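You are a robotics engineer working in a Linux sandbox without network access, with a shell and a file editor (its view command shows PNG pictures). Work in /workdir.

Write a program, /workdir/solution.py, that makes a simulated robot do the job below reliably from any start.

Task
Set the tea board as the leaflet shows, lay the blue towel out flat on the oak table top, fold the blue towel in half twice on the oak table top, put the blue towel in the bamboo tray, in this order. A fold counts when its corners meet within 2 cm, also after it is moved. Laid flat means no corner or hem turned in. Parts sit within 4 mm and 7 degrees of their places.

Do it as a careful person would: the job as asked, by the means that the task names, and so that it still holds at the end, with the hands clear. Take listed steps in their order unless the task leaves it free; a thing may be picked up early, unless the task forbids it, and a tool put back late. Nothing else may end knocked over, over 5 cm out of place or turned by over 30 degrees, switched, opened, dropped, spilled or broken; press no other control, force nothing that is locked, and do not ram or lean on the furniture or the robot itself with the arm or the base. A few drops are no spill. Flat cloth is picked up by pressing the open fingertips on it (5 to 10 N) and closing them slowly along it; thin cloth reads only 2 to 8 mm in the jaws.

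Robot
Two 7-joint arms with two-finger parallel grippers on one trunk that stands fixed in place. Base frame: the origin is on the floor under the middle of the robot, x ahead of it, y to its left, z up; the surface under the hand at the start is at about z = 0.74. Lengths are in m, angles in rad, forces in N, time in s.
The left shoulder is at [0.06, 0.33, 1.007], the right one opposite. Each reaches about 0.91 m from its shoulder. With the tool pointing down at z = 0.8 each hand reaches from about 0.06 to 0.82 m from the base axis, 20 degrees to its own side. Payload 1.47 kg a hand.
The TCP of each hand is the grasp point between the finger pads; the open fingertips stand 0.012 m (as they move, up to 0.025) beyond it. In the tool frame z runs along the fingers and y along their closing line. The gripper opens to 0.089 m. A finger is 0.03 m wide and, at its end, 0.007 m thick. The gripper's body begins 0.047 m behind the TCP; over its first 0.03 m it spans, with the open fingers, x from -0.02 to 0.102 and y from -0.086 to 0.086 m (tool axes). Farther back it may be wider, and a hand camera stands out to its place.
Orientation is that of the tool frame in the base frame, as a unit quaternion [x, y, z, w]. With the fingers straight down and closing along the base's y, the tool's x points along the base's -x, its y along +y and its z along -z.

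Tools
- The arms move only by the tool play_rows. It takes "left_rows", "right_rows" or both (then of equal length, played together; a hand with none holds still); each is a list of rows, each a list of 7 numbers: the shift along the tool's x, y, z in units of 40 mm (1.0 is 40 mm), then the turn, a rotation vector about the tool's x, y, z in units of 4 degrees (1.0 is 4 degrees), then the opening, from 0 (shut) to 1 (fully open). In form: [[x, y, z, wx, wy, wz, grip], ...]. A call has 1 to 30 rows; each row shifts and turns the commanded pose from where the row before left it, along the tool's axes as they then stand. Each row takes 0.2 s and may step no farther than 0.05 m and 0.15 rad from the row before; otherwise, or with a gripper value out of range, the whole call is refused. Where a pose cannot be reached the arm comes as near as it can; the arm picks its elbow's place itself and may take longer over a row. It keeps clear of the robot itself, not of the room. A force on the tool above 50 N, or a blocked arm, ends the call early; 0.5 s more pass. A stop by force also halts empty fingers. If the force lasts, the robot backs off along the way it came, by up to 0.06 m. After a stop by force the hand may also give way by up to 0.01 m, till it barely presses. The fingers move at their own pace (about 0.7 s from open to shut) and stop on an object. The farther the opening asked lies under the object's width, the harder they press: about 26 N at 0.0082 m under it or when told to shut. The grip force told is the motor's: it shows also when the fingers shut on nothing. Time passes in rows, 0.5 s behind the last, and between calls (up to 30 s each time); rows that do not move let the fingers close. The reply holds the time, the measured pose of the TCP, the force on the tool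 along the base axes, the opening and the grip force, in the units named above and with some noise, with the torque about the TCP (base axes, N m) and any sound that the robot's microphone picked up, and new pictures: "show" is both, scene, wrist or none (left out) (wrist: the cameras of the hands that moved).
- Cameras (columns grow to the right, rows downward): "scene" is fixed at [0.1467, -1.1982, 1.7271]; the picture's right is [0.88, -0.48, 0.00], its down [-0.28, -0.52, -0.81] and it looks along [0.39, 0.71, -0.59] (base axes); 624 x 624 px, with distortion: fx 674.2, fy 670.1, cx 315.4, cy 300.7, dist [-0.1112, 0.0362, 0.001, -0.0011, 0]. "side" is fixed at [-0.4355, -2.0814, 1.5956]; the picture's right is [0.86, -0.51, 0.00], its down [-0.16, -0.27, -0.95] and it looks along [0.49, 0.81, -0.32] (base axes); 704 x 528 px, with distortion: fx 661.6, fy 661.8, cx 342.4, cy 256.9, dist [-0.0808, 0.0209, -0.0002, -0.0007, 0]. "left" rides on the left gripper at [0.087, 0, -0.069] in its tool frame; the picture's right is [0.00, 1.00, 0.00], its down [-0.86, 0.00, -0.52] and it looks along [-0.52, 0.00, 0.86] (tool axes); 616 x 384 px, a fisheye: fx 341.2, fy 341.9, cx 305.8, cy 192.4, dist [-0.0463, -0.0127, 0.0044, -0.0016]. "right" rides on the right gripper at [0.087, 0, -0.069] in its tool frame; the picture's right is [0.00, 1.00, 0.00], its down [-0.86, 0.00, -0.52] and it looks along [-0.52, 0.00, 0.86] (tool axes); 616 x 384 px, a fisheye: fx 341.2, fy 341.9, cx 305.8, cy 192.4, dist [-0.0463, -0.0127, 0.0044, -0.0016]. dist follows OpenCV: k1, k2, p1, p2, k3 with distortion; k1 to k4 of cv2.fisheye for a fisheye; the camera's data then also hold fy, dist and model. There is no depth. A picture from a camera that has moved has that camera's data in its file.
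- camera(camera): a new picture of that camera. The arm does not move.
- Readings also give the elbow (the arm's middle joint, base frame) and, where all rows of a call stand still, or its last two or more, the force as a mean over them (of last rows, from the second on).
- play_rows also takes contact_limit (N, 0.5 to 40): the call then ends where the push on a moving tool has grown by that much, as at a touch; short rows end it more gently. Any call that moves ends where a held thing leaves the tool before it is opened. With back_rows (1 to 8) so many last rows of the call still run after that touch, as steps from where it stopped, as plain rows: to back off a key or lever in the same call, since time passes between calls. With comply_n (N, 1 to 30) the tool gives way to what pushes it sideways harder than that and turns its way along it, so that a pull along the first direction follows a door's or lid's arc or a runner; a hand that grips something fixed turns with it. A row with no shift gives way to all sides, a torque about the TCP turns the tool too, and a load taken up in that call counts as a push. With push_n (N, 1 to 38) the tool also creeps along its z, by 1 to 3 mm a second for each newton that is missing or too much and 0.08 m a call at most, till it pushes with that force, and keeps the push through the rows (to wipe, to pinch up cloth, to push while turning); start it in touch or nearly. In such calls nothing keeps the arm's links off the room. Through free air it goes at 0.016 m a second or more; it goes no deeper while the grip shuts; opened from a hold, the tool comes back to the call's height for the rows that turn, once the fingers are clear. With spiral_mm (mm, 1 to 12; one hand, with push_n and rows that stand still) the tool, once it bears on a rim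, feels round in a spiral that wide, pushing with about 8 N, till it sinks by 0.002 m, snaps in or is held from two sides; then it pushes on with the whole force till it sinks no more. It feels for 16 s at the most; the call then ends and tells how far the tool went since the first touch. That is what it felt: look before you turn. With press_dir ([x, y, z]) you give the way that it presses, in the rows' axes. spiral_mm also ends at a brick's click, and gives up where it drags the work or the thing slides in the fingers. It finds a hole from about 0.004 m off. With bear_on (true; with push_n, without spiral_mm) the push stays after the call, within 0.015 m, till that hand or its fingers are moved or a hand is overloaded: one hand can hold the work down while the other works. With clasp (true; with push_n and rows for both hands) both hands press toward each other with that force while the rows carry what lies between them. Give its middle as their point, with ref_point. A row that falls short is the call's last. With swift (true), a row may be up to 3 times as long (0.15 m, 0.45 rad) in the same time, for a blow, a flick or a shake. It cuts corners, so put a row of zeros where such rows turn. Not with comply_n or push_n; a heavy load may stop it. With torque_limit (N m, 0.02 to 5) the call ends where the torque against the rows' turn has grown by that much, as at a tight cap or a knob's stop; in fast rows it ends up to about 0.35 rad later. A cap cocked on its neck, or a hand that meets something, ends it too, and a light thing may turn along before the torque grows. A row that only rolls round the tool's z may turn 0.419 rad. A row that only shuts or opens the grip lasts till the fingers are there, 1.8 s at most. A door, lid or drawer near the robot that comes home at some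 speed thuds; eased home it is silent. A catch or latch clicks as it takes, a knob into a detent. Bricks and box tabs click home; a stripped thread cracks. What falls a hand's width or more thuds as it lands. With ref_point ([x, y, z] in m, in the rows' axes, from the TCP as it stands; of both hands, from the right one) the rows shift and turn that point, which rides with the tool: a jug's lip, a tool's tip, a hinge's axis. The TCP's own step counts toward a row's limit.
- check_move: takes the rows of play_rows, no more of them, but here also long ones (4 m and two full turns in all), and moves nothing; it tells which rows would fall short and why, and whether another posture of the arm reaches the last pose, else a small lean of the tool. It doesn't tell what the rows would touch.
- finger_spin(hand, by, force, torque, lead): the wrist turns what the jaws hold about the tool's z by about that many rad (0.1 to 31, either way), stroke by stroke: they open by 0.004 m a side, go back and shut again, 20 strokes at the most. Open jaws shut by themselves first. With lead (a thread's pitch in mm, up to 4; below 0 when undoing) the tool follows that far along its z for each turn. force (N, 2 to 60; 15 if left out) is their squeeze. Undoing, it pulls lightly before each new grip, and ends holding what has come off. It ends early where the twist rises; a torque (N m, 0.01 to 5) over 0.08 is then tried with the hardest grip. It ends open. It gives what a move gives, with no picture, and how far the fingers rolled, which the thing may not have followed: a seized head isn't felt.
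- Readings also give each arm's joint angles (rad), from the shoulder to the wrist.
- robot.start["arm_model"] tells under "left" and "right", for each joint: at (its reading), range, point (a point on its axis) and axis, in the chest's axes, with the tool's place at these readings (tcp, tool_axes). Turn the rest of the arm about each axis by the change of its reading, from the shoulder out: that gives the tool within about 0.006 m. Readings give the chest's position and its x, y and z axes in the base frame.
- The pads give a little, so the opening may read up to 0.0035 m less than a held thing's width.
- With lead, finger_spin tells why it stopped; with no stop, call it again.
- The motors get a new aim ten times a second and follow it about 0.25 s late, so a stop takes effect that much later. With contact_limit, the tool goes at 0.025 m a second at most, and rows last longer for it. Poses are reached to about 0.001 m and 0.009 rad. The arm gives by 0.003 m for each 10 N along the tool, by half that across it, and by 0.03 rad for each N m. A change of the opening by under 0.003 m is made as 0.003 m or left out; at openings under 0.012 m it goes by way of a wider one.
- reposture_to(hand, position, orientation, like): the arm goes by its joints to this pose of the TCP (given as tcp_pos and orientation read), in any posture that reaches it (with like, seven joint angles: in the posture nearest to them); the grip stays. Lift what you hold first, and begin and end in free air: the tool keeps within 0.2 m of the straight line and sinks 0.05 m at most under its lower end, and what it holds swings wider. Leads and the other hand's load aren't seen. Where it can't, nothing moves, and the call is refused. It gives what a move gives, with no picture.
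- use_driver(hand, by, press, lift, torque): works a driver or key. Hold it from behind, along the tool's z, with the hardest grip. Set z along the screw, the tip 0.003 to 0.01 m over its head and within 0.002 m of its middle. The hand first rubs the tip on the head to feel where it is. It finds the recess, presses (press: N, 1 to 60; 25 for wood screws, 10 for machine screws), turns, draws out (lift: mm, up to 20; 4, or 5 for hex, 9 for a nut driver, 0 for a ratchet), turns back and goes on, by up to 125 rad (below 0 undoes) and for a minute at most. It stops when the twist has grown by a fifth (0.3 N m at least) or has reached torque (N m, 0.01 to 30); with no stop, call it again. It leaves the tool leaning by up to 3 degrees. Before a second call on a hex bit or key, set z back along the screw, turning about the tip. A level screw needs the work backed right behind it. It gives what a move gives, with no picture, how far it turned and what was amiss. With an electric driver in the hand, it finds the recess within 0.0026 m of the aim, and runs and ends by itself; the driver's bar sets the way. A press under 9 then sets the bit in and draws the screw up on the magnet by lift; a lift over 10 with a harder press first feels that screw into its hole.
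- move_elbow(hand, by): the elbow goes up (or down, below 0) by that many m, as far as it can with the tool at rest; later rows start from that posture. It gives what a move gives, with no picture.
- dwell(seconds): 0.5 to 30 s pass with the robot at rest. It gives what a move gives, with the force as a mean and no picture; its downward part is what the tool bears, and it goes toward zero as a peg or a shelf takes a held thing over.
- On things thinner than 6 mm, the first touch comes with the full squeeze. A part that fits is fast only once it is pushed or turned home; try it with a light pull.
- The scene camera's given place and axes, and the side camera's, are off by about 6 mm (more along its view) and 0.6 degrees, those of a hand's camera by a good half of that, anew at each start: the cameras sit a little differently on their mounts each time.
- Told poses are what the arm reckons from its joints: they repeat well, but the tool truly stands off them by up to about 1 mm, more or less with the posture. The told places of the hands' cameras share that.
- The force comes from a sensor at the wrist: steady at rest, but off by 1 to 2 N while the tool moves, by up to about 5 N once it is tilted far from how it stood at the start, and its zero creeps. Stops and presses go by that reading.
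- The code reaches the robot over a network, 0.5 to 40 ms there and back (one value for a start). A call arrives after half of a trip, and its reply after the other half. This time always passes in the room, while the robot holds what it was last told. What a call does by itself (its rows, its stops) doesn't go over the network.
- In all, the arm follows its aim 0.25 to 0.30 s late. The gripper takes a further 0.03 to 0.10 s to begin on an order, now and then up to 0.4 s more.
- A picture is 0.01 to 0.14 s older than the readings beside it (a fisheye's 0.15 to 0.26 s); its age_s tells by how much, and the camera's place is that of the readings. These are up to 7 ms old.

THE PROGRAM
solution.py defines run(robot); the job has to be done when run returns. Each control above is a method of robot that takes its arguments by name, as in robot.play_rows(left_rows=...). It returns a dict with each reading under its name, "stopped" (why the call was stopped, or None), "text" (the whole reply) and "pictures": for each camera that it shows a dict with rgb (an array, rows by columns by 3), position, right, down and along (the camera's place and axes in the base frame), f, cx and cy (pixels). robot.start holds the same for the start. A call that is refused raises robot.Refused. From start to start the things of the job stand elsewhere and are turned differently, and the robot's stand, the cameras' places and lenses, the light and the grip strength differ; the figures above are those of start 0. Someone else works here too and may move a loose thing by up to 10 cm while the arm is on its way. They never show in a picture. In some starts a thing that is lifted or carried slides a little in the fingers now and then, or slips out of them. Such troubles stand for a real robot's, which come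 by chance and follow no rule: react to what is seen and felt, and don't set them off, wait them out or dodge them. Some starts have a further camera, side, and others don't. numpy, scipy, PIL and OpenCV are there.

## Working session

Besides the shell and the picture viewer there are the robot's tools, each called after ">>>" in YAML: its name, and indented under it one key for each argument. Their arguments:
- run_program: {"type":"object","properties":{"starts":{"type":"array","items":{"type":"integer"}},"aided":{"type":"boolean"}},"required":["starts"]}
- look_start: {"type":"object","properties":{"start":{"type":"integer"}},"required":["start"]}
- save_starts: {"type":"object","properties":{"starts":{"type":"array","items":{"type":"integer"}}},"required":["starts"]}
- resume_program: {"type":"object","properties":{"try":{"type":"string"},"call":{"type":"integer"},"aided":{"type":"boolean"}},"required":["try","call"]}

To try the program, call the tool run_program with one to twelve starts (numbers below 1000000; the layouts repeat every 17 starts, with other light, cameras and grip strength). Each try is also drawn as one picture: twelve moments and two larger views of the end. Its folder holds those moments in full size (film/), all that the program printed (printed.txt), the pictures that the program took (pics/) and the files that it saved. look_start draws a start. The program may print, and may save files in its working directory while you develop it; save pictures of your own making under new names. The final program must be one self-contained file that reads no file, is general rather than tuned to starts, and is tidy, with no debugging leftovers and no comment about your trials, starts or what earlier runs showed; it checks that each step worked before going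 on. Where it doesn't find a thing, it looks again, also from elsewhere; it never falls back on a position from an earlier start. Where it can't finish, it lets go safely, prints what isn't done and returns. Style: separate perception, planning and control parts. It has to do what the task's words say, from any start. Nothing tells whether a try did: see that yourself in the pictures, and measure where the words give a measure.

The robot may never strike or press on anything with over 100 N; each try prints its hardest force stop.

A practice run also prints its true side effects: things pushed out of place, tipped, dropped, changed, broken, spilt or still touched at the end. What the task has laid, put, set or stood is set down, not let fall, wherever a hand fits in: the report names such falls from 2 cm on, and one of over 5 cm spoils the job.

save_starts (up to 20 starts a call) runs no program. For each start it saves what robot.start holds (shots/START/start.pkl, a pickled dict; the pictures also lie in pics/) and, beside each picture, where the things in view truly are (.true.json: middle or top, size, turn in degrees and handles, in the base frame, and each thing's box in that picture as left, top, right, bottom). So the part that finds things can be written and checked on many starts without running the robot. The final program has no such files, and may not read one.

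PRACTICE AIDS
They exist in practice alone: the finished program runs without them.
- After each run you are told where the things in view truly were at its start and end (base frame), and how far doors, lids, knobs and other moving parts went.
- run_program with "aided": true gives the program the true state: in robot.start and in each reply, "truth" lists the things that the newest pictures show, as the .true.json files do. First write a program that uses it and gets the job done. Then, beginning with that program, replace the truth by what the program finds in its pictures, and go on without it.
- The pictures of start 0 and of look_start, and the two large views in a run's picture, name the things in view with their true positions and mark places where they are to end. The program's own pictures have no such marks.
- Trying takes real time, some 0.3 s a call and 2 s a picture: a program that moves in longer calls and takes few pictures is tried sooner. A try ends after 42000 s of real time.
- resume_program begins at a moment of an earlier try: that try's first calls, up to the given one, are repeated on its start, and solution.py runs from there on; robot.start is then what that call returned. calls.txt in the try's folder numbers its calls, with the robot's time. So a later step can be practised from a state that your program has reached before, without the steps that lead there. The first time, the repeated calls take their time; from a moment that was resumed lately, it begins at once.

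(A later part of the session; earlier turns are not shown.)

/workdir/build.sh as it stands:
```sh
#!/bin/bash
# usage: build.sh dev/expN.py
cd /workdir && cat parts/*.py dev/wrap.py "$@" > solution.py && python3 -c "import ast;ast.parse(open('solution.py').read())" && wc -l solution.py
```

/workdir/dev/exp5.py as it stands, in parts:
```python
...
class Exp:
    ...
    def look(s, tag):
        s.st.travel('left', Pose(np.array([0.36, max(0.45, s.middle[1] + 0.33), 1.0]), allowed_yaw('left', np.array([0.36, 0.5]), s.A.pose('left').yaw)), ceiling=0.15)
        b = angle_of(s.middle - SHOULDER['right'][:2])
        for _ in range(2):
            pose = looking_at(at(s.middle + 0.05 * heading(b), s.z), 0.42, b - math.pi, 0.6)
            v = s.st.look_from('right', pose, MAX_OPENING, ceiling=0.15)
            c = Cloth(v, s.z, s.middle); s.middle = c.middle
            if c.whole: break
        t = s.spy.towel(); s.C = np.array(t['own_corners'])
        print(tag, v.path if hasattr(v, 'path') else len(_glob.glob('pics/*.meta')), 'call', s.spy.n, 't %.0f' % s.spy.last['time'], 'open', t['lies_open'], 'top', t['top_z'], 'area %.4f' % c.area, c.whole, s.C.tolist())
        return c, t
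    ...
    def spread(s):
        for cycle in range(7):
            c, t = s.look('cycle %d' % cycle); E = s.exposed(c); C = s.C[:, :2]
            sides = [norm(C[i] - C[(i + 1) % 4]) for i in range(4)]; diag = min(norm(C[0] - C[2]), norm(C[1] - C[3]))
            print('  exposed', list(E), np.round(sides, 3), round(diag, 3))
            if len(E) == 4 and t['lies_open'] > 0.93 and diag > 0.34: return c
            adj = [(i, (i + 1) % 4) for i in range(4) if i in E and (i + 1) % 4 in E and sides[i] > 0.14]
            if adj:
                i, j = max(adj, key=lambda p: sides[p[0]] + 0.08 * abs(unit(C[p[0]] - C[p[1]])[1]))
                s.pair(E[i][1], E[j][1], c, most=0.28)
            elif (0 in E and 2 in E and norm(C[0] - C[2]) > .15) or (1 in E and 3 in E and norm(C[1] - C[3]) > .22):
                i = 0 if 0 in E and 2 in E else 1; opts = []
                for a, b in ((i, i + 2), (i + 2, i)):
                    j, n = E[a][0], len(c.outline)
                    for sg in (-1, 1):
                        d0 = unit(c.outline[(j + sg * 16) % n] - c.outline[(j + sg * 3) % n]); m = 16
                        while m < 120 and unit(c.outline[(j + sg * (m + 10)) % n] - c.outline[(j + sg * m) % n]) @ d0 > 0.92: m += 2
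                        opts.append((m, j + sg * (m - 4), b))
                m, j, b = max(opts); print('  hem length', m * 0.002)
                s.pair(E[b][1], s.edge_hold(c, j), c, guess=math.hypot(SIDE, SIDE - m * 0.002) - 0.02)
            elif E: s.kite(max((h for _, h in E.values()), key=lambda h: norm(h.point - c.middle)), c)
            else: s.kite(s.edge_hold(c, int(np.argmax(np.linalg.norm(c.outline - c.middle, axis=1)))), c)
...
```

```bash
cd /workdir; sed -i 's/at(s.middle + 0.05 \* heading(b), s.z), 0.42/at(s.middle - 0.07 * heading(b), s.z), 0.45/' dev/exp5.py; ./build.sh dev/exp5.py; for s in 0 5 8 15; do python3 dev/mock.py $s | cut -c1-190 | tail -n +10 ; done
```

```text
1565 solution.py
  exposed [1, 3] [0.18 0.18 0.18 0.18] 0.0
  hem length 0.24
  pair merit -0.009 True [0.002, 0.002] turn 6
  lifted True from 0.153 to 0.380 False [0. 0. 0.] [0. 0. 0.] [0.002, 0.002]
  laid True [0.002, 0.002] clear 0.020 [0.36 0.  ] 180
cycle 2 3 call 31 t 67 open 0.5 top 0.8 area 0.0522 True [[0.4205, 0.135, 0.741], [0.4205, -0.135, 0.741], [0.515, 0.0, 0.741], [0.515, 0.0, 0.741]]
  exposed [0, 1] [0.27  0.165 0.    0.165] 0.165
  pair merit 0.005 True [0.002, 0.002] turn 0
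  lifted True from 0.255 to 0.280 False [0. 0. 0.] [0. 0. 0.] [0.002, 0.002]
  laid True [0.002, 0.002] clear 0.025 [0.37 0.  ] 180
cycle 3 4 call 45 t 96 open 1.0 top 0.8 area 0.0741 True [[0.38, 0.135, 0.741], [0.38, -0.135, 0.741], [0.65, -0.135, 0.741], [0.65, 0.135, 0.741]]
  exposed [0, 1, 2, 3] [0.27 0.27 0.27 0.27] 0.382
  fold pinch -0.027 True [0.002, 0.002] over 0.0 lean 0.0 up 0.012
  before release True [array([0.394, 0.135, 0.752]), array([0.636, 0.135, 0.752])] [[0.38, 0.135, 0.741], [0.38, -0.135, 0.741], [0.65, -0.135, 0.741], [0.65, 0.135, 0.741]]
fold1 6 call 57 t 119 open 0.5 top 0.8 area 0.0373 True [[0.38, 0.135, 0.741], [0.38, -0.135, 0.741], [0.38, -0.135, 0.741], [0.38, 0.135, 0.741]]
  MISS1 [array([-270.,   -0.]), array([-270.,   -0.])]
  fold pinch 0.029 True [0.002, 0.002] over 0.0 lean 0.0 up 0.02
  before release True [array([ 0.3789, -0.1263,  0.76  ]), array([0.3789, 0.1267, 0.76  ])] [[0.38, 0.135, 0.741], [0.38, -0.135, 0.741], [0.38, -0.135, 0.741], [0.38, 0.135, 0.741]]
fold2 8 call 69 t 143 open 0.5 top 0.8 area 0.0188 True [[0.38, 0.135, 0.741], [0.38, 0.135, 0.741], [0.38, 0.135, 0.741], [0.38, 0.135, 0.741]]
  MISS2 [[0.0, 0.0], [0.0, 0.0], [0.0, 0.0], [0.0, 0.0]]
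  carry pinch 0 0.030 True 0.002
  hanging 0.002 [[0.38, 0.135, 0.741], [0.38, 0.135, 0.741], [0.38, 0.135, 0.741], [0.38, 0.135, 0.741]]
END 0.5 0.8 [[0.0, 0.0], [0.0, 0.0], [0.0, 0.0], [0.0, 0.0]] [ 104. -287.]
real 3.194077253341675

  laid True [0.002, 0.002] clear 0.018 [0.58 0.15] 0
cycle 2 3 call 32 t 71 open 0.5 top 0.8 area 0.0522 True [[0.27049999999999996, 0.28500000000000003, 0.741], [0.27049999999999996, 0.014999999999999986, 0.741], [0.365, 0.15, 0.741], [0.365,
  exposed [0, 1] [0.27  0.165 0.    0.165] 0.165
  pair merit 0.003 True [0.002, 0.002] turn 0
  lifted True from 0.255 to 0.280 False [0. 0. 0.] [0. 0. 0.] [0.002, 0.002]
  laid True [0.002, 0.002] clear 0.018 [0.58 0.15] 0
cycle 3 4 call 46 t 99 open 1.0 top 0.8 area 0.0742 True [[0.22999999999999998, 0.28500000000000003, 0.741], [0.22999999999999998, 0.014999999999999986, 0.741], [0.5, 0.014999999999999986, 0
  exposed [0, 1, 2, 3] [0.27 0.27 0.27 0.27] 0.382
  fold pinch -0.014 True [0.002, 0.002] over -0.01 lean 0.5 up 0.012
  before release True [array([0.244, 0.275, 0.752]), array([0.486, 0.275, 0.752])] [[0.22999999999999998, 0.28500000000000003, 0.741], [0.22999999999999998, 0.014999999999999986, 0.741], [0.
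fold1 6 call 58 t 122 open 0.5 top 0.8 area 0.0374 True [[0.22999999999999998, 0.28500000000000003, 0.741], [0.22999999999999998, 0.014999999999999986, 0.741], [0.22999999999999998, 0.014999
  MISS1 [array([-270.,   -0.]), array([-270.,   -0.])]
  fold pinch 0.014 True [0.002, 0.002] over 0.0 lean 0.5 up 0.02
  before release True [array([0.2298, 0.0236, 0.76  ]), array([0.2298, 0.2763, 0.76  ])] [[0.22999999999999998, 0.28500000000000003, 0.741], [0.22999999999999998, 0.014999999999999986, 0.741
fold2 8 call 70 t 142 open 0.5 top 0.8 area 0.0189 True [[0.22999999999999998, 0.28500000000000003, 0.741], [0.22999999999999998, 0.28500000000000003, 0.741], [0.22999999999999998, 0.2850000
  MISS2 [[0.0, 0.0], [0.0, 0.0], [0.0, 0.0], [0.0, 0.0]]
  carry pinch 3 0.030 True 0.002
  hanging 0.002 [[0.22999999999999998, 0.28500000000000003, 0.741], [0.22999999999999998, 0.28500000000000003, 0.741], [0.22999999999999998, 0.28500000000000003, 0.741], [0.22999999999999998
END 0.5 0.8 [[0.0, 0.0], [0.0, 0.0], [0.0, 0.0], [0.0, 0.0]] [  99. -265.]
real 3.294945478439331

  laid True [0.002, 0.002] clear 0.018 [0.31 0.  ] 160
cycle 2 4 call 42 t 83 open 0.5 top 0.801 area 0.0521 True [[0.3204999999999999, 0.135, 0.741], [0.3204999999999999, -0.135, 0.741], [0.4149999999999999, 0.0, 0.741], [0.4149999999999999, 0.
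  exposed [0, 1] [0.27  0.165 0.    0.165] 0.165
  pair merit -0.000 True [0.002, 0.002] turn -25
  lifted True from 0.254 to 0.280 False [0. 0. 0.] [0. 0. 0.] [0.002, 0.002]
  laid True [0.002, 0.002] clear 0.015 [0.31 0.01] 155
cycle 3 5 call 58 t 113 open 1.0 top 0.801 area 0.0743 True [[0.2799999999999999, 0.135, 0.741], [0.2799999999999999, -0.135, 0.741], [0.5499999999999999, -0.135, 0.741], [0.5499999999999999
  exposed [0, 1, 2, 3] [0.27 0.27 0.27 0.27] 0.382
  fold pinch 0.029 True [0.002, 0.002] over 0.0 lean 0.0 up 0.022
  before release True [array([ 0.28 , -0.121,  0.762]), array([0.28 , 0.121, 0.762])] [[0.2799999999999999, 0.135, 0.741], [0.2799999999999999, -0.135, 0.741], [0.5499999999999999, -0.135, 0
fold1 7 call 72 t 138 open 0.5 top 0.801 area 0.0374 True [[0.2799999999999999, 0.135, 0.741], [0.2799999999999999, -0.135, 0.741], [0.2799999999999999, -0.135, 0.741], [0.2799999999999999, 
  MISS1 [array([0., 0.]), array([0., 0.])]
  fold pinch 0.002 True [0.002] over 0.0 lean 0.0 up 0.02
  before release True [array([0.3477, 0.1368, 0.76  ])] [[0.2799999999999999, 0.135, 0.741], [0.2799999999999999, -0.135, 0.741], [0.2799999999999999, -0.135, 0.741], [0.2799999999999999, 0.
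fold2 9 call 85 t 156 open 0.5 top 0.801 area 0.0189 True [[0.2799999999999999, 0.135, 0.741], [0.2799999999999999, 0.135, 0.741], [0.2799999999999999, 0.135, 0.741], [0.2799999999999999, 0.
  MISS2 [[0.0, 0.0], [0.0, 0.0], [0.0, 0.0], [0.0, 0.0]]
  carry pinch 0 -0.007 True 0.002
  hanging 0.002 [[0.2799999999999999, 0.135, 0.741], [0.2799999999999999, 0.135, 0.741], [0.2799999999999999, 0.135, 0.741], [0.2799999999999999, 0.135, 0.741]]
END 0.5 0.801 [[0.0, 0.0], [0.0, 0.0], [0.0, 0.0], [0.0, 0.0]] [  53. -258.]
real 3.3778443336486816

  lifted True from 0.153 to 0.380 False [0. 0. 0.] [0. 0. 0.] [0.002, 0.002]
  laid True [0.002, 0.002] clear 0.016 [0.67 0.02] 0
cycle 2 4 call 39 t 70 open 0.5 top 0.8 area 0.0522 True [[0.37049999999999994, 0.235, 0.741], [0.37049999999999994, -0.03500000000000002, 0.741], [0.46499999999999997, 0.09999999999999999, 
  exposed [0, 1] [0.27  0.165 0.    0.165] 0.165
  pair merit 0.003 True [0.002, 0.002] turn 0
  lifted True from 0.255 to 0.280 False [0. 0. 0.] [0. 0. 0.] [0.002, 0.002]
  laid True [0.002, 0.002] clear 0.016 [0.67 0.02] 0
cycle 3 5 call 55 t 98 open 1.0 top 0.8 area 0.0744 True [[0.32999999999999996, 0.235, 0.741], [0.32999999999999996, -0.03500000000000002, 0.741], [0.6, -0.03500000000000002, 0.741], [0.6, 0
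  exposed [0, 1, 2, 3] [0.27 0.27 0.27 0.27] 0.382
  fold pinch 0.017 True [0.002, 0.002] over -0.01 lean 0.5 up 0.012
  before release True [array([ 0.34 , -0.021,  0.752]), array([0.34 , 0.221, 0.752])] [[0.32999999999999996, 0.235, 0.741], [0.32999999999999996, -0.03500000000000002, 0.741], [0.6, -0.03500
fold1 7 call 69 t 123 open 0.5 top 0.8 area 0.0373 True [[0.32999999999999996, 0.235, 0.741], [0.32999999999999996, -0.03500000000000002, 0.741], [0.32999999999999996, -0.03500000000000002, 
  MISS1 [array([0., 0.]), array([0., 0.])]
  fold pinch 0.005 True [0.002] over 0.0 lean 0.5 up 0.02
  before release True [array([0.3979, 0.2367, 0.76  ])] [[0.32999999999999996, 0.235, 0.741], [0.32999999999999996, -0.03500000000000002, 0.741], [0.32999999999999996, -0.03500000000000002, 
fold2 9 call 82 t 141 open 0.5 top 0.8 area 0.0188 True [[0.32999999999999996, 0.235, 0.741], [0.32999999999999996, 0.235, 0.741], [0.32999999999999996, 0.235, 0.741], [0.32999999999999996, 
  MISS2 [[0.0, 0.0], [0.0, 0.0], [0.0, 0.0], [0.0, 0.0]]
  carry pinch 3 0.030 True 0.002
  hanging 0.002 [[0.32999999999999996, 0.235, 0.741], [0.32999999999999996, 0.235, 0.741], [0.32999999999999996, 0.235, 0.741], [0.32999999999999996, 0.235, 0.741]]
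END 0.5 0.8 [[0.0, 0.0], [0.0, 0.0], [0.0, 0.0], [0.0, 0.0]] [ 121. -270.]
real 3.326669931411743
```

```bash
cd /workdir; sed -i 's/for cycle in range(7):/for cycle in range(7):\n            if time.time() - T0 > 2100 and s.spy.towel()["lies_open"] < 0.9: return s.look("timeout") and None/' dev/exp5.py; ./build.sh dev/exp5.py; python3 dev/mock.py 8 | tail -2
```

```text
1566 solution.py
real 4.870779991149902
```

>>> run_program:
  starts: [0,2,4,5,8,11,12,13,1,7,14,15]
  aided: true

```text
start 0: the program ran to its end; ended at 189 s after 78 calls; force stops 0; side effects: none; picture: runs/012_start0/film.png
truly, at the start (base frame, m): tea board middle [0.66, -0.407, 0.748], turned -89.0 degrees; clay teapot middle [0.502, -0.495, 0.772], turned 179.0 degrees; tea infuser middle [0.403, -0.421, 0.759], turned -100.0 degrees; teapot lid middle [0.495, -0.362, 0.756], turned -91.0 degrees; tea cup middle [0.496, -0.182, 0.76], turned 107.0 degrees; tea cup middle [0.408, -0.296, 0.76], turned 3.0 degrees; tea cup middle [0.609, -0.19, 0.76], turned 135.0 degrees; tea cup middle [0.499, -0.28, 0.76], turned -60.0 degrees; blue towel middle [0.584, -0.027, 0.759], its own corners [[0.627, 0.016, 0.748], [0.61, -0.097, 0.741], [0.575, -0.031, 0.787], [0.605, 0.104, 0.741]], 29% lying open; oak table top top [0.665, -0.09, 0.74], turned -90.0 degrees; cloth tray top [0.48, 0.26, 0.745], turned -90.0 degrees; bamboo tray middle [0.48, 0.26, 0.751], turned -90.0 degrees; tea set leaflet middle [0.87, -0.343, 0.873], turned -87.0 degrees
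truly, at the end (base frame, m): tea board middle [0.66, -0.407, 0.748], turned -89.0 degrees; clay teapot middle [0.502, -0.495, 0.772], turned 179.0 degrees; tea infuser middle [0.403, -0.421, 0.759], turned -100.0 degrees; teapot lid middle [0.495, -0.362, 0.756], turned -91.0 degrees; tea cup middle [0.496, -0.182, 0.761], turned 107.0 degrees; tea cup middle [0.408, -0.296, 0.76], turned 3.0 degrees; tea cup middle [0.609, -0.19, 0.76], turned 135.0 degrees; tea cup middle [0.499, -0.28, 0.76], turned -60.0 degrees; blue towel middle [0.444, 0.04, 0.749], its own corners [[0.562, -0.046, 0.742], [0.357, -0.094, 0.743], [0.526, 0.062, 0.741], [0.507, 0.157, 0.741]], 47% lying open; oak table top top [0.665, -0.09, 0.74], turned -90.0 degrees; cloth tray top [0.48, 0.26, 0.745], turned -90.0 degrees; bamboo tray middle [0.48, 0.26, 0.751], turned -90.0 degrees; tea set leaflet middle [0.87, -0.343, 0.873], turned -87.0 degrees

start 2: the program ran to its end; ended at 265 s after 132 calls; force stops 0; side effects: none; picture: runs/012_start2/film.png
truly, at the start (base frame, m): tea board middle [0.482, -0.299, 0.748], turned -89.0 degrees; clay teapot middle [0.297, -0.469, 0.772], turned -54.0 degrees; tea infuser middle [0.273, -0.253, 0.759], turned -122.0 degrees; teapot lid middle [0.305, -0.344, 0.756], turned -88.0 degrees; tea cup middle [0.198, -0.107, 0.76], turned -62.0 degrees; tea cup middle [0.443, -0.119, 0.76], turned 63.0 degrees; tea cup middle [0.278, -0.062, 0.76], turned 103.0 degrees; tea cup middle [0.342, -0.154, 0.76], turned -90.0 degrees; blue towel middle [0.38, 0.051, 0.759], its own corners [[0.415, 0.106, 0.749], [0.419, -0.016, 0.741], [0.364, -0.002, 0.757], [0.368, 0.187, 0.741]], 29% lying open; oak table top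 top [0.515, -0.04, 0.74], turned -90.0 degrees; cloth tray top [0.33, 0.31, 0.745], turned -90.0 degrees; bamboo tray middle [0.33, 0.31, 0.751], turned -90.0 degrees; tea set leaflet middle [0.707, -0.315, 0.873], turned -94.0 degrees
truly, at the end (base frame, m): tea board middle [0.482, -0.299, 0.748], turned -89.0 degrees; clay teapot middle [0.297, -0.469, 0.772], turned -54.0 degrees; tea infuser middle [0.273, -0.253, 0.759], turned -122.0 degrees; teapot lid middle [0.305, -0.344, 0.756], turned -88.0 degrees; tea cup middle [0.198, -0.107, 0.76], turned -62.0 degrees; tea cup middle [0.443, -0.119, 0.761], turned 63.0 degrees; tea cup middle [0.278, -0.062, 0.761], turned 103.0 degrees; tea cup middle [0.342, -0.154, 0.761], turned -90.0 degrees; blue towel middle [0.644, 0.339, 0.761], its own corners [[0.552, 0.297, 0.744], [0.624, 0.319, 0.741], [0.58, 0.414, 0.741], [0.635, 0.288, 0.744]], 19% lying open; oak table top top [0.515, -0.04, 0.74], turned -90.0 degrees; cloth tray top [0.33, 0.318, 0.745], turned -89.0 degrees; bamboo tray middle [0.33, 0.318, 0.751], turned -89.0 degrees; tea set leaflet middle [0.707, -0.315, 0.873], turned -94.0 degrees

start 4: the program ran to its end; ended at 208 s after 84 calls; force stops 2, the hardest at 50 N; side effects: none; picture: runs/012_start4/film.png
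truly, at the start (base frame, m): tea board middle [0.55, -0.218, 0.748], turned -85.0 degrees; clay teapot middle [0.38, -0.404, 0.772], turned -16.0 degrees; tea infuser middle [0.306, -0.269, 0.759], turned -91.0 degrees; teapot lid middle [0.391, -0.273, 0.756], turned -101.0 degrees; tea cup middle [0.283, -0.054, 0.76], turned -82.0 degrees; tea cup middle [0.386, -0.04, 0.76], turned 117.0 degrees; tea cup middle [0.307, -0.181, 0.76], turned -143.0 degrees; tea cup middle [0.391, -0.184, 0.76], turned -125.0 degrees; blue towel middle [0.441, 0.11, 0.759], its own corners [[0.48, 0.161, 0.741], [0.463, 0.041, 0.741], [0.437, 0.128, 0.787], [0.421, 0.226, 0.741]], 26% lying open; oak table top top [0.565, 0.01, 0.74], turned -90.0 degrees; cloth tray top [0.38, 0.36, 0.745], turned -90.0 degrees; bamboo tray middle [0.38, 0.36, 0.751], turned -90.0 degrees; tea set leaflet middle [0.776, -0.229, 0.873], turned -88.0 degrees
truly, at the end (base frame, m): tea board middle [0.55, -0.218, 0.748], turned -85.0 degrees; clay teapot middle [0.38, -0.404, 0.772], turned -16.0 degrees; tea infuser middle [0.306, -0.269, 0.759], turned -91.0 degrees; teapot lid middle [0.391, -0.273, 0.756], turned -101.0 degrees; tea cup middle [0.274, -0.065, 0.761], turned -103.0 degrees; tea cup middle [0.368, -0.043, 0.763], turned 80.0 degrees; tea cup middle [0.307, -0.181, 0.76], turned -143.0 degrees; tea cup middle [0.391, -0.184, 0.76], turned -125.0 degrees; blue towel middle [0.385, 0.073, 0.747], its own corners [[0.316, 0.045, 0.747], [0.512, 0.146, 0.744], [0.523, -0.039, 0.744], [0.312, -0.043, 0.741]], 58% lying open; oak table top top [0.565, 0.01, 0.74], turned -90.0 degrees; cloth tray top [0.385, 0.349, 0.745], turned -93.0 degrees; bamboo tray middle [0.385, 0.349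, 0.751], turned -93.0 degrees

start 5: the program ran to its end; ended at 166 s after 72 calls; force stops 0; side effects: none; picture: runs/012_start5/film.png
truly, at the start (base frame, m): tea board middle [0.508, -0.208, 0.748], turned -89.0 degrees; clay teapot middle [0.331, -0.415, 0.772], turned -112.0 degrees; tea infuser middle [0.248, -0.252, 0.759], turned -52.0 degrees; teapot lid middle [0.305, -0.147, 0.756], turned 81.0 degrees; tea cup middle [0.213, -0.045, 0.76], turned 28.0 degrees; tea cup middle [0.328, -0.036, 0.76], turned -83.0 degrees; tea cup middle [0.35, -0.261, 0.76], turned -89.0 degrees; tea cup middle [0.427, -0.02, 0.76], turned -134.0 degrees; blue towel middle [0.429, 0.145, 0.757], its own corners [[0.466, 0.195, 0.745], [0.459, 0.072, 0.741], [0.281, 0.133, 0.741], [0.445, 0.275, 0.741]], 34% lying open; oak table top top [0.515, 0.06, 0.74], turned -90.0 degrees; cloth tray top [0.33, 0.41, 0.745], turned -90.0 degrees; tea set leaflet middle [0.714, -0.14, 0.873], turned -89.0 degrees; bamboo tray middle [0.33, 0.41, 0.751], turned -90.0 degrees
truly, at the end (base frame, m): tea board middle [0.508, -0.208, 0.748], turned -89.0 degrees; clay teapot middle [0.331, -0.415, 0.772], turned -112.0 degrees; tea infuser middle [0.248, -0.252, 0.759], turned -52.0 degrees; teapot lid middle [0.305, -0.147, 0.756], turned 81.0 degrees; tea cup middle [0.213, -0.045, 0.76], turned 28.0 degrees; tea cup middle [0.328, -0.036, 0.76], turned -83.0 degrees; tea cup middle [0.35, -0.261, 0.76], turned -89.0 degrees; tea cup middle [0.427, -0.02, 0.761], turned -134.0 degrees; blue towel middle [0.511, 0.077, 0.746], its own corners [[0.403, -0.001, 0.772], [0.47, -0.013, 0.743], [0.572, 0.246, 0.751], [0.38, 0.102, 0.749]], 50%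 lying open; oak table top top [0.515, 0.06, 0.74], turned -90.0 degrees; cloth tray top [0.33, 0.41, 0.745], turned -90.0 degrees; tea set leaflet middle [0.714, -0.14, 0.873], turned -89.0 degrees; bamboo tray middle [0.33, 0.41, 0.751], turned -90.0 degrees

start 8: the program ran to its end; ended at 258 s after 111 calls; force stops 0; side effects: none; picture: runs/012_start8/film.png
truly, at the start (base frame, m): tea board middle [0.548, -0.4, 0.748], turned 90.0 degrees; clay teapot middle [0.337, -0.476, 0.772], turned -87.0 degrees; tea infuser middle [0.294, -0.276, 0.759], turned -92.0 degrees; teapot lid middle [0.437, -0.595, 0.756], turned 72.0 degrees; tea cup middle [0.452, -0.138, 0.76], turned -83.0 degrees; tea cup middle [0.377, -0.126, 0.76], turned -66.0 degrees; tea cup middle [0.299, -0.184, 0.76], turned 99.0 degrees; tea cup middle [0.402, -0.312, 0.76], turned 42.0 degrees; blue towel middle [0.433, 0.002, 0.76], its own corners [[0.466, 0.054, 0.746], [0.467, -0.063, 0.741], [0.454, -0.002, 0.799], [0.426, 0.123, 0.742]], 24% lying open; oak table top top [0.565, -0.09, 0.74], turned -90.0 degrees; cloth tray top [0.38, 0.26, 0.745], turned -90.0 degrees; bamboo tray middle [0.38, 0.26, 0.751], turned -90.0 degrees; tea set leaflet middle [0.748, -0.289, 0.873], turned -91.0 degrees
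truly, at the end (base frame, m): tea board middle [0.548, -0.4, 0.748], turned 90.0 degrees; clay teapot middle [0.337, -0.476, 0.772], turned -87.0 degrees; tea infuser middle [0.294, -0.276, 0.759], turned -92.0 degrees; teapot lid middle [0.437, -0.595, 0.756], turned 72.0 degrees; tea cup middle [0.452, -0.138, 0.761], turned -83.0 degrees; tea cup middle [0.377, -0.126, 0.761], turned -66.0 degrees; tea cup middle [0.299, -0.184, 0.761], turned 99.0 degrees; tea cup middle [0.402, -0.312, 0.76], turned 42.0 degrees; blue towel middle [0.673, 0.179, 0.752], its own corners [[0.745, 0.292, 0.743], [0.671, 0.25, 0.744], [0.607, 0.067, 0.741], [0.573, 0.122, 0.748]], 36% lying open; oak table top top [0.565, -0.09, 0.74], turned -90.0 degrees; cloth tray top [0.392, 0.276, 0.745], turned -92.0 degrees; bamboo tray middle [0.392, 0.276, 0.751], turned -92.0 degrees; tea set leaflet middle [0.748, -0.289, 0.873], turned -91.0 degrees

start 11: the program ran to its end; ended at 176 s after 76 calls; force stops 0; side effects: none; picture: runs/012_start11/film.png
truly, at the start (base frame, m): tea board middle [0.5, -0.287, 0.748], turned 97.0 degrees; clay teapot middle [0.281, -0.516, 0.772], turned 70.0 degrees; tea infuser middle [0.239, -0.334, 0.759], turned 85.0 degrees; teapot lid middle [0.354, -0.351, 0.756], turned -90.0 degrees; tea cup middle [0.261, -0.15, 0.76], turned 12.0 degrees; tea cup middle [0.337, -0.133, 0.76], turned -168.0 degrees; tea cup middle [0.262, -0.248, 0.76], turned -119.0 degrees; tea cup middle [0.34, -0.213, 0.76], turned -102.0 degrees; blue towel middle [0.436, 0.038, 0.759], its own corners [[0.464, 0.083, 0.744], [0.454, -0.038, 0.741], [0.412, 0.01, 0.745], [0.437, 0.153, 0.741]], 26% lying open; oak table top top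 [0.515, -0.04, 0.74], turned -90.0 degrees; cloth tray top [0.33, 0.31, 0.745], turned -90.0 degrees; bamboo tray middle [0.33, 0.31, 0.751], turned -90.0 degrees; tea set leaflet middle [0.715, -0.278, 0.873], turned -90.0 degrees
truly, at the end (base frame, m): tea board middle [0.5, -0.287, 0.748], turned 97.0 degrees; clay teapot middle [0.281, -0.516, 0.772], turned 70.0 degrees; tea infuser middle [0.239, -0.334, 0.759], turned 85.0 degrees; teapot lid middle [0.354, -0.351, 0.756], turned -90.0 degrees; tea cup middle [0.261, -0.15, 0.76], turned 12.0 degrees; tea cup middle [0.337, -0.133, 0.76], turned -168.0 degrees; tea cup middle [0.262, -0.248, 0.76], turned -119.0 degrees; tea cup middle [0.34, -0.213, 0.76], turned -102.0 degrees; blue towel middle [0.304, 0.289, 0.759], its own corners [[0.291, 0.299, 0.746], [0.251, 0.328, 0.749], [0.424, 0.292, 0.759], [0.246, 0.366, 0.746]], 27% lying open; oak table top top [0.515, -0.04, 0.74], turned -90.0 degrees; cloth tray top [0.327, 0.318, 0.745], turned -89.0 degrees; bamboo tray middle [0.327, 0.318, 0.751], turned -89.0 degrees; tea set leaflet middle [0.715, -0.278, 0.873], turned -90.0 degrees

start 12: the program ran to its end; ended at 231 s after 102 calls; force stops 0; side effects: none; picture: runs/012_start12/film.png
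truly, at the start (base frame, m): tea board middle [0.546, -0.232, 0.748], turned -85.0 degrees; clay teapot middle [0.367, -0.371, 0.772], turned -85.0 degrees; tea infuser middle [0.277, -0.264, 0.759], turned -61.0 degrees; teapot lid middle [0.413, -0.258, 0.756], turned -92.0 degrees; tea cup middle [0.42, -0.047, 0.76], turned -101.0 degrees; tea cup middle [0.341, -0.461, 0.76], turned 178.0 degrees; tea cup middle [0.302, -0.091, 0.76], turned -178.0 degrees; tea cup middle [0.392, -0.158, 0.76], turned -36.0 degrees; blue towel middle [0.477, 0.09, 0.759], its own corners [[0.501, 0.146, 0.742], [0.5, 0.023, 0.741], [0.484, 0.109, 0.789], [0.485, 0.216, 0.741]], 27% lying open; oak table top top [0.565, 0.01, 0.74], turned -90.0 degrees; cloth tray top [0.38, 0.36, 0.745], turned -90.0 degrees; bamboo tray middle [0.38, 0.36, 0.751], turned -90.0 degrees; tea set leaflet middle [0.764, -0.211, 0.873], turned -94.0 degrees
truly, at the end (base frame, m): tea board middle [0.545, -0.234, 0.748], turned -85.0 degrees; clay teapot middle [0.367, -0.371, 0.772], turned -85.0 degrees; tea infuser middle [0.277, -0.264, 0.759], turned -61.0 degrees; teapot lid middle [0.413, -0.258, 0.756], turned -92.0 degrees; tea cup middle [0.42, -0.047, 0.76], turned -101.0 degrees; tea cup middle [0.341, -0.461, 0.76], turned 178.0 degrees; tea cup middle [0.302, -0.091, 0.76], turned -178.0 degrees; tea cup middle [0.392, -0.158, 0.76], turned -36.0 degrees; blue towel middle [0.59, 0.227, 0.751], its own corners [[0.682, 0.41, 0.75], [0.64, 0.154, 0.746], [0.529, 0.064, 0.746], [0.59, 0.167, 0.756]], 41% lying open; oak table top top [0.565, 0.01, 0.74], turned -90.0 degrees; cloth tray top [0.38, 0.36, 0.745], turned -90.0 degrees; bamboo tray middle [0.38, 0.36, 0.751],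 turned -90.0 degrees

start 13: the program ran to its end; ended at 219 s after 72 calls; force stops 0; side effects: none; picture: runs/012_start13/film.png
truly, at the start (base frame, m): tea board middle [0.636, -0.327, 0.748], turned -90.0 degrees; clay teapot middle [0.44, -0.492, 0.772], turned 136.0 degrees; tea infuser middle [0.401, -0.34, 0.759], turned -84.0 degrees; teapot lid middle [0.501, -0.28, 0.756], turned -84.0 degrees; tea cup middle [0.411, -0.169, 0.76], turned 63.0 degrees; tea cup middle [0.561, -0.086, 0.76], turned 121.0 degrees; tea cup middle [0.364, -0.246, 0.76], turned -100.0 degrees; tea cup middle [0.489, -0.197, 0.76], turned -83.0 degrees; blue towel middle [0.542, 0.053, 0.757], its own corners [[0.578, 0.115, 0.745], [0.584, -0.014, 0.741], [0.414, -0.001, 0.741], [0.52, 0.179, 0.741]], 31% lying open; oak table top top [0.665, -0.04, 0.74], turned -90.0 degrees; cloth tray top [0.48, 0.31, 0.745], turned -90.0 degrees; bamboo tray middle [0.48, 0.31, 0.751], turned -90.0 degrees
truly, at the end (base frame, m): tea board middle [0.636, -0.327, 0.748], turned -90.0 degrees; clay teapot middle [0.44, -0.492, 0.772], turned 136.0 degrees; tea infuser middle [0.401, -0.34, 0.759], turned -84.0 degrees; teapot lid middle [0.501, -0.28, 0.756], turned -84.0 degrees; tea cup middle [0.411, -0.169, 0.76], turned 63.0 degrees; tea cup middle [0.561, -0.086, 0.76], turned 121.0 degrees; tea cup middle [0.364, -0.246, 0.76], turned -100.0 degrees; tea cup middle [0.489, -0.197, 0.76], turned -83.0 degrees; blue towel middle [0.544, 0.062, 0.753], its own corners [[0.598, 0.126, 0.756], [0.588, -0.012, 0.741], [0.405, 0.007, 0.741], [0.563, 0.18, 0.744]], 38% lying open; oak table top top [0.665, -0.04, 0.74], turned -90.0 degrees; cloth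 tray top [0.48, 0.315, 0.745], turned -89.0 degrees; bamboo tray middle [0.48, 0.315, 0.751], turned -89.0 degrees

start 1: the program ran to its end; ended at 214 s after 93 calls; force stops 0; side effects: none; picture: runs/012_start1/film.png
truly, at the start (base frame, m): tea board middle [0.586, -0.259, 0.748], turned -88.0 degrees; clay teapot middle [0.46, -0.466, 0.772], turned 97.0 degrees; tea infuser middle [0.346, -0.331, 0.759], turned -95.0 degrees; teapot lid middle [0.444, -0.339, 0.756], turned -156.0 degrees; tea cup middle [0.362, -0.011, 0.76], turned 138.0 degrees; tea cup middle [0.393, -0.112, 0.76], turned -116.0 degrees; tea cup middle [0.362, -0.211, 0.76], turned 48.0 degrees; tea cup middle [0.447, -0.191, 0.76], turned -73.0 degrees; blue towel middle [0.537, 0.049, 0.759], its own corners [[0.562, 0.103, 0.744], [0.569, -0.014, 0.741], [0.537, 0.038, 0.794], [0.508, 0.179, 0.741]], 26% lying open; oak table top top [0.615, -0.04, 0.74], turned -90.0 degrees; cloth tray top [0.43, 0.31, 0.745], turned -90.0 degrees; bamboo tray middle [0.43, 0.31, 0.751], turned -90.0 degrees; tea set leaflet middle [0.819, -0.229, 0.873], turned -91.0 degrees
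truly, at the end (base frame, m): tea board middle [0.586, -0.259, 0.748], turned -88.0 degrees; clay teapot middle [0.46, -0.466, 0.772], turned 97.0 degrees; tea infuser middle [0.346, -0.331, 0.759], turned -95.0 degrees; teapot lid middle [0.444, -0.339, 0.756], turned -156.0 degrees; tea cup middle [0.362, -0.011, 0.76], turned 138.0 degrees; tea cup middle [0.393, -0.112, 0.76], turned -116.0 degrees; tea cup middle [0.362, -0.211, 0.76], turned 48.0 degrees; tea cup middle [0.447, -0.191, 0.76], turned -73.0 degrees; blue towel middle [0.67, 0.162, 0.749], its own corners [[0.718, 0.352, 0.751], [0.637, 0.19, 0.741], [0.648, -0.039, 0.747], [0.666, 0.133, 0.761]], 48% lying open; oak table top top [0.615, -0.04, 0.74], turned -90.0 degrees; cloth tray top [0.43, 0.31, 0.745], turned -90.0 degrees; bamboo tray middle [0.43, 0.31, 0.751], turned -90.0 degrees

start 7: the program ran to its end; ended at 200 s after 92 calls; force stops 0; side effects: none; picture: runs/012_start7/film.png
truly, at the start (base frame, m): tea board middle [0.548, -0.185, 0.748], turned 84.0 degrees; clay teapot middle [0.433, -0.428, 0.772], turned -95.0 degrees; tea infuser middle [0.282, -0.295, 0.759], turned -90.0 degrees; teapot lid middle [0.404, -0.273, 0.756], turned -83.0 degrees; tea cup middle [0.297, -0.121, 0.76], turned 78.0 degrees; tea cup middle [0.393, -0.167, 0.76], turned -152.0 degrees; tea cup middle [0.397, -0.062, 0.76], turned 172.0 degrees; tea cup middle [0.299, -0.034, 0.76], turned -117.0 degrees; blue towel middle [0.482, 0.111, 0.76], its own corners [[0.505, 0.163, 0.748], [0.51, 0.045, 0.741], [0.487, 0.119, 0.788], [0.483, 0.234, 0.741]], 24% lying open; oak table top top [0.565, 0.01, 0.74], turned -90.0 degrees; cloth tray top [0.38, 0.36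, 0.745], turned -90.0 degrees; bamboo tray middle [0.38, 0.36, 0.751], turned -90.0 degrees; tea set leaflet middle [0.766, -0.234, 0.873], turned -90.0 degrees
truly, at the end (base frame, m): tea board middle [0.548, -0.185, 0.748], turned 84.0 degrees; clay teapot middle [0.433, -0.428, 0.772], turned -95.0 degrees; tea infuser middle [0.282, -0.295, 0.759], turned -90.0 degrees; teapot lid middle [0.404, -0.273, 0.756], turned -83.0 degrees; tea cup middle [0.297, -0.121, 0.76], turned 78.0 degrees; tea cup middle [0.393, -0.167, 0.76], turned -152.0 degrees; tea cup middle [0.397, -0.062, 0.76], turned 172.0 degrees; tea cup middle [0.299, -0.034, 0.76], turned -117.0 degrees; blue towel middle [0.63, 0.245, 0.75], its own corners [[0.668, 0.388, 0.741], [0.66, 0.129, 0.75], [0.591, 0.103, 0.741], [0.584, 0.231, 0.753]], 38% lying open; oak table top top [0.565, 0.01, 0.74], turned -90.0 degrees; cloth tray top [0.373, 0.349, 0.745], turned -91.0 degrees; bamboo tray middle [0.373, 0.349, 0.751], turned -91.0 degrees; tea set leaflet middle [0.766, -0.234, 0.873], turned -90.0 degrees

start 14: the program ran to its end; ended at 222 s after 83 calls; force stops 0; side effects: none; picture: runs/012_start14/film.png
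truly, at the start (base frame, m): tea board middle [0.543, -0.286, 0.748], turned -97.0 degrees; clay teapot middle [0.347, -0.382, 0.772], turned -90.0 degrees; tea infuser middle [0.476, -0.091, 0.759], turned 125.0 degrees; teapot lid middle [0.388, -0.274, 0.756], turned -62.0 degrees; tea cup middle [0.343, -0.135, 0.76], turned 107.0 degrees; tea cup middle [0.357, -0.026, 0.76], turned 153.0 degrees; tea cup middle [0.3, -0.286, 0.76], turned -10.0 degrees; tea cup middle [0.381, -0.467, 0.76], turned 6.0 degrees; blue towel middle [0.49, 0.079, 0.757], its own corners [[0.514, 0.137, 0.749], [0.532, 0.014, 0.741], [0.373, 0.009, 0.741], [0.468, 0.205, 0.741]], 31% lying open; oak table top top [0.565, 0.01, 0.74], turned -90.0 degrees; cloth tray top [0.38, 0.36, 0.745], turned -90.0 degrees; bamboo tray middle [0.38, 0.36, 0.751], turned -90.0 degrees; tea set leaflet middle [0.762, -0.204, 0.873], turned -88.0 degrees
truly, at the end (base frame, m): tea board middle [0.543, -0.286, 0.748], turned -97.0 degrees; clay teapot middle [0.347, -0.382, 0.772], turned -90.0 degrees; tea infuser middle [0.476, -0.091, 0.759], turned 125.0 degrees; teapot lid middle [0.388, -0.274, 0.756], turned -62.0 degrees; tea cup middle [0.343, -0.135, 0.76], turned 107.0 degrees; tea cup middle [0.363, -0.056, 0.761], turned 167.0 degrees; tea cup middle [0.3, -0.286, 0.76], turned -10.0 degrees; tea cup middle [0.381, -0.467, 0.76], turned 6.0 degrees; blue towel middle [0.62, 0.225, 0.747], its own corners [[0.596, 0.036, 0.741], [0.649, 0.175, 0.741], [0.679, 0.409, 0.764], [0.574, 0.206, 0.741]], 44% lying open; oak table top top [0.565, 0.01, 0.74], turned -90.0 degrees; cloth tray top [0.38, 0.36, 0.745], turned -90.0 degrees; bamboo tray middle [0.38, 0.36, 0.751], turned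 -90.0 degrees

start 15: the program ran to its end; ended at 235 s after 105 calls; force stops 0; side effects: none; picture: runs/012_start15/film.png
truly, at the start (base frame, m): tea board middle [0.592, -0.279, 0.748], turned -88.0 degrees; clay teapot middle [0.395, -0.436, 0.772], turned 129.0 degrees; tea infuser middle [0.325, -0.276, 0.759], turned 35.0 degrees; teapot lid middle [0.358, -0.023, 0.756], turned 6.0 degrees; tea cup middle [0.341, -0.115, 0.76], turned -56.0 degrees; tea cup middle [0.59, -0.079, 0.76], turned 81.0 degrees; tea cup middle [0.413, -0.254, 0.76], turned -78.0 degrees; tea cup middle [0.45, -0.08, 0.76], turned 1.0 degrees; blue towel middle [0.551, 0.09, 0.758], its own corners [[0.573, 0.152, 0.746], [0.592, 0.028, 0.741], [0.542, 0.055, 0.744], [0.515, 0.208, 0.741]], 27% lying open; oak table top top [0.615, 0.01, 0.74], turned -90.0 degrees; cloth tray top [0.43, 0.36, 0.745], turned -90.0 degrees; bamboo tray middle [0.43, 0.36, 0.751], turned -90.0 degrees; tea set leaflet middle [0.827, -0.268, 0.873], turned -90.0 degrees
truly, at the end (base frame, m): tea board middle [0.591, -0.281, 0.748], turned -88.0 degrees; clay teapot middle [0.395, -0.436, 0.772], turned 129.0 degrees; tea infuser middle [0.325, -0.276, 0.759], turned 35.0 degrees; teapot lid middle [0.358, -0.023, 0.756], turned 6.0 degrees; tea cup middle [0.341, -0.115, 0.761], turned -56.0 degrees; tea cup middle [0.59, -0.079, 0.761], turned 81.0 degrees; tea cup middle [0.413, -0.254, 0.76], turned -78.0 degrees; tea cup middle [0.45, -0.08, 0.761], turned 1.0 degrees; blue towel middle [0.679, 0.239, 0.758], its own corners [[0.653, 0.192, 0.741], [0.628, 0.189, 0.755], [0.612, 0.194, 0.741], [0.709, 0.288, 0.741]], 24% lying open; oak table top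 top [0.615, 0.01, 0.74], turned -90.0 degrees; cloth tray top [0.43, 0.36, 0.745], turned -90.0 degrees; bamboo tray middle [0.43, 0.36, 0.751], turned -90.0 degrees
```

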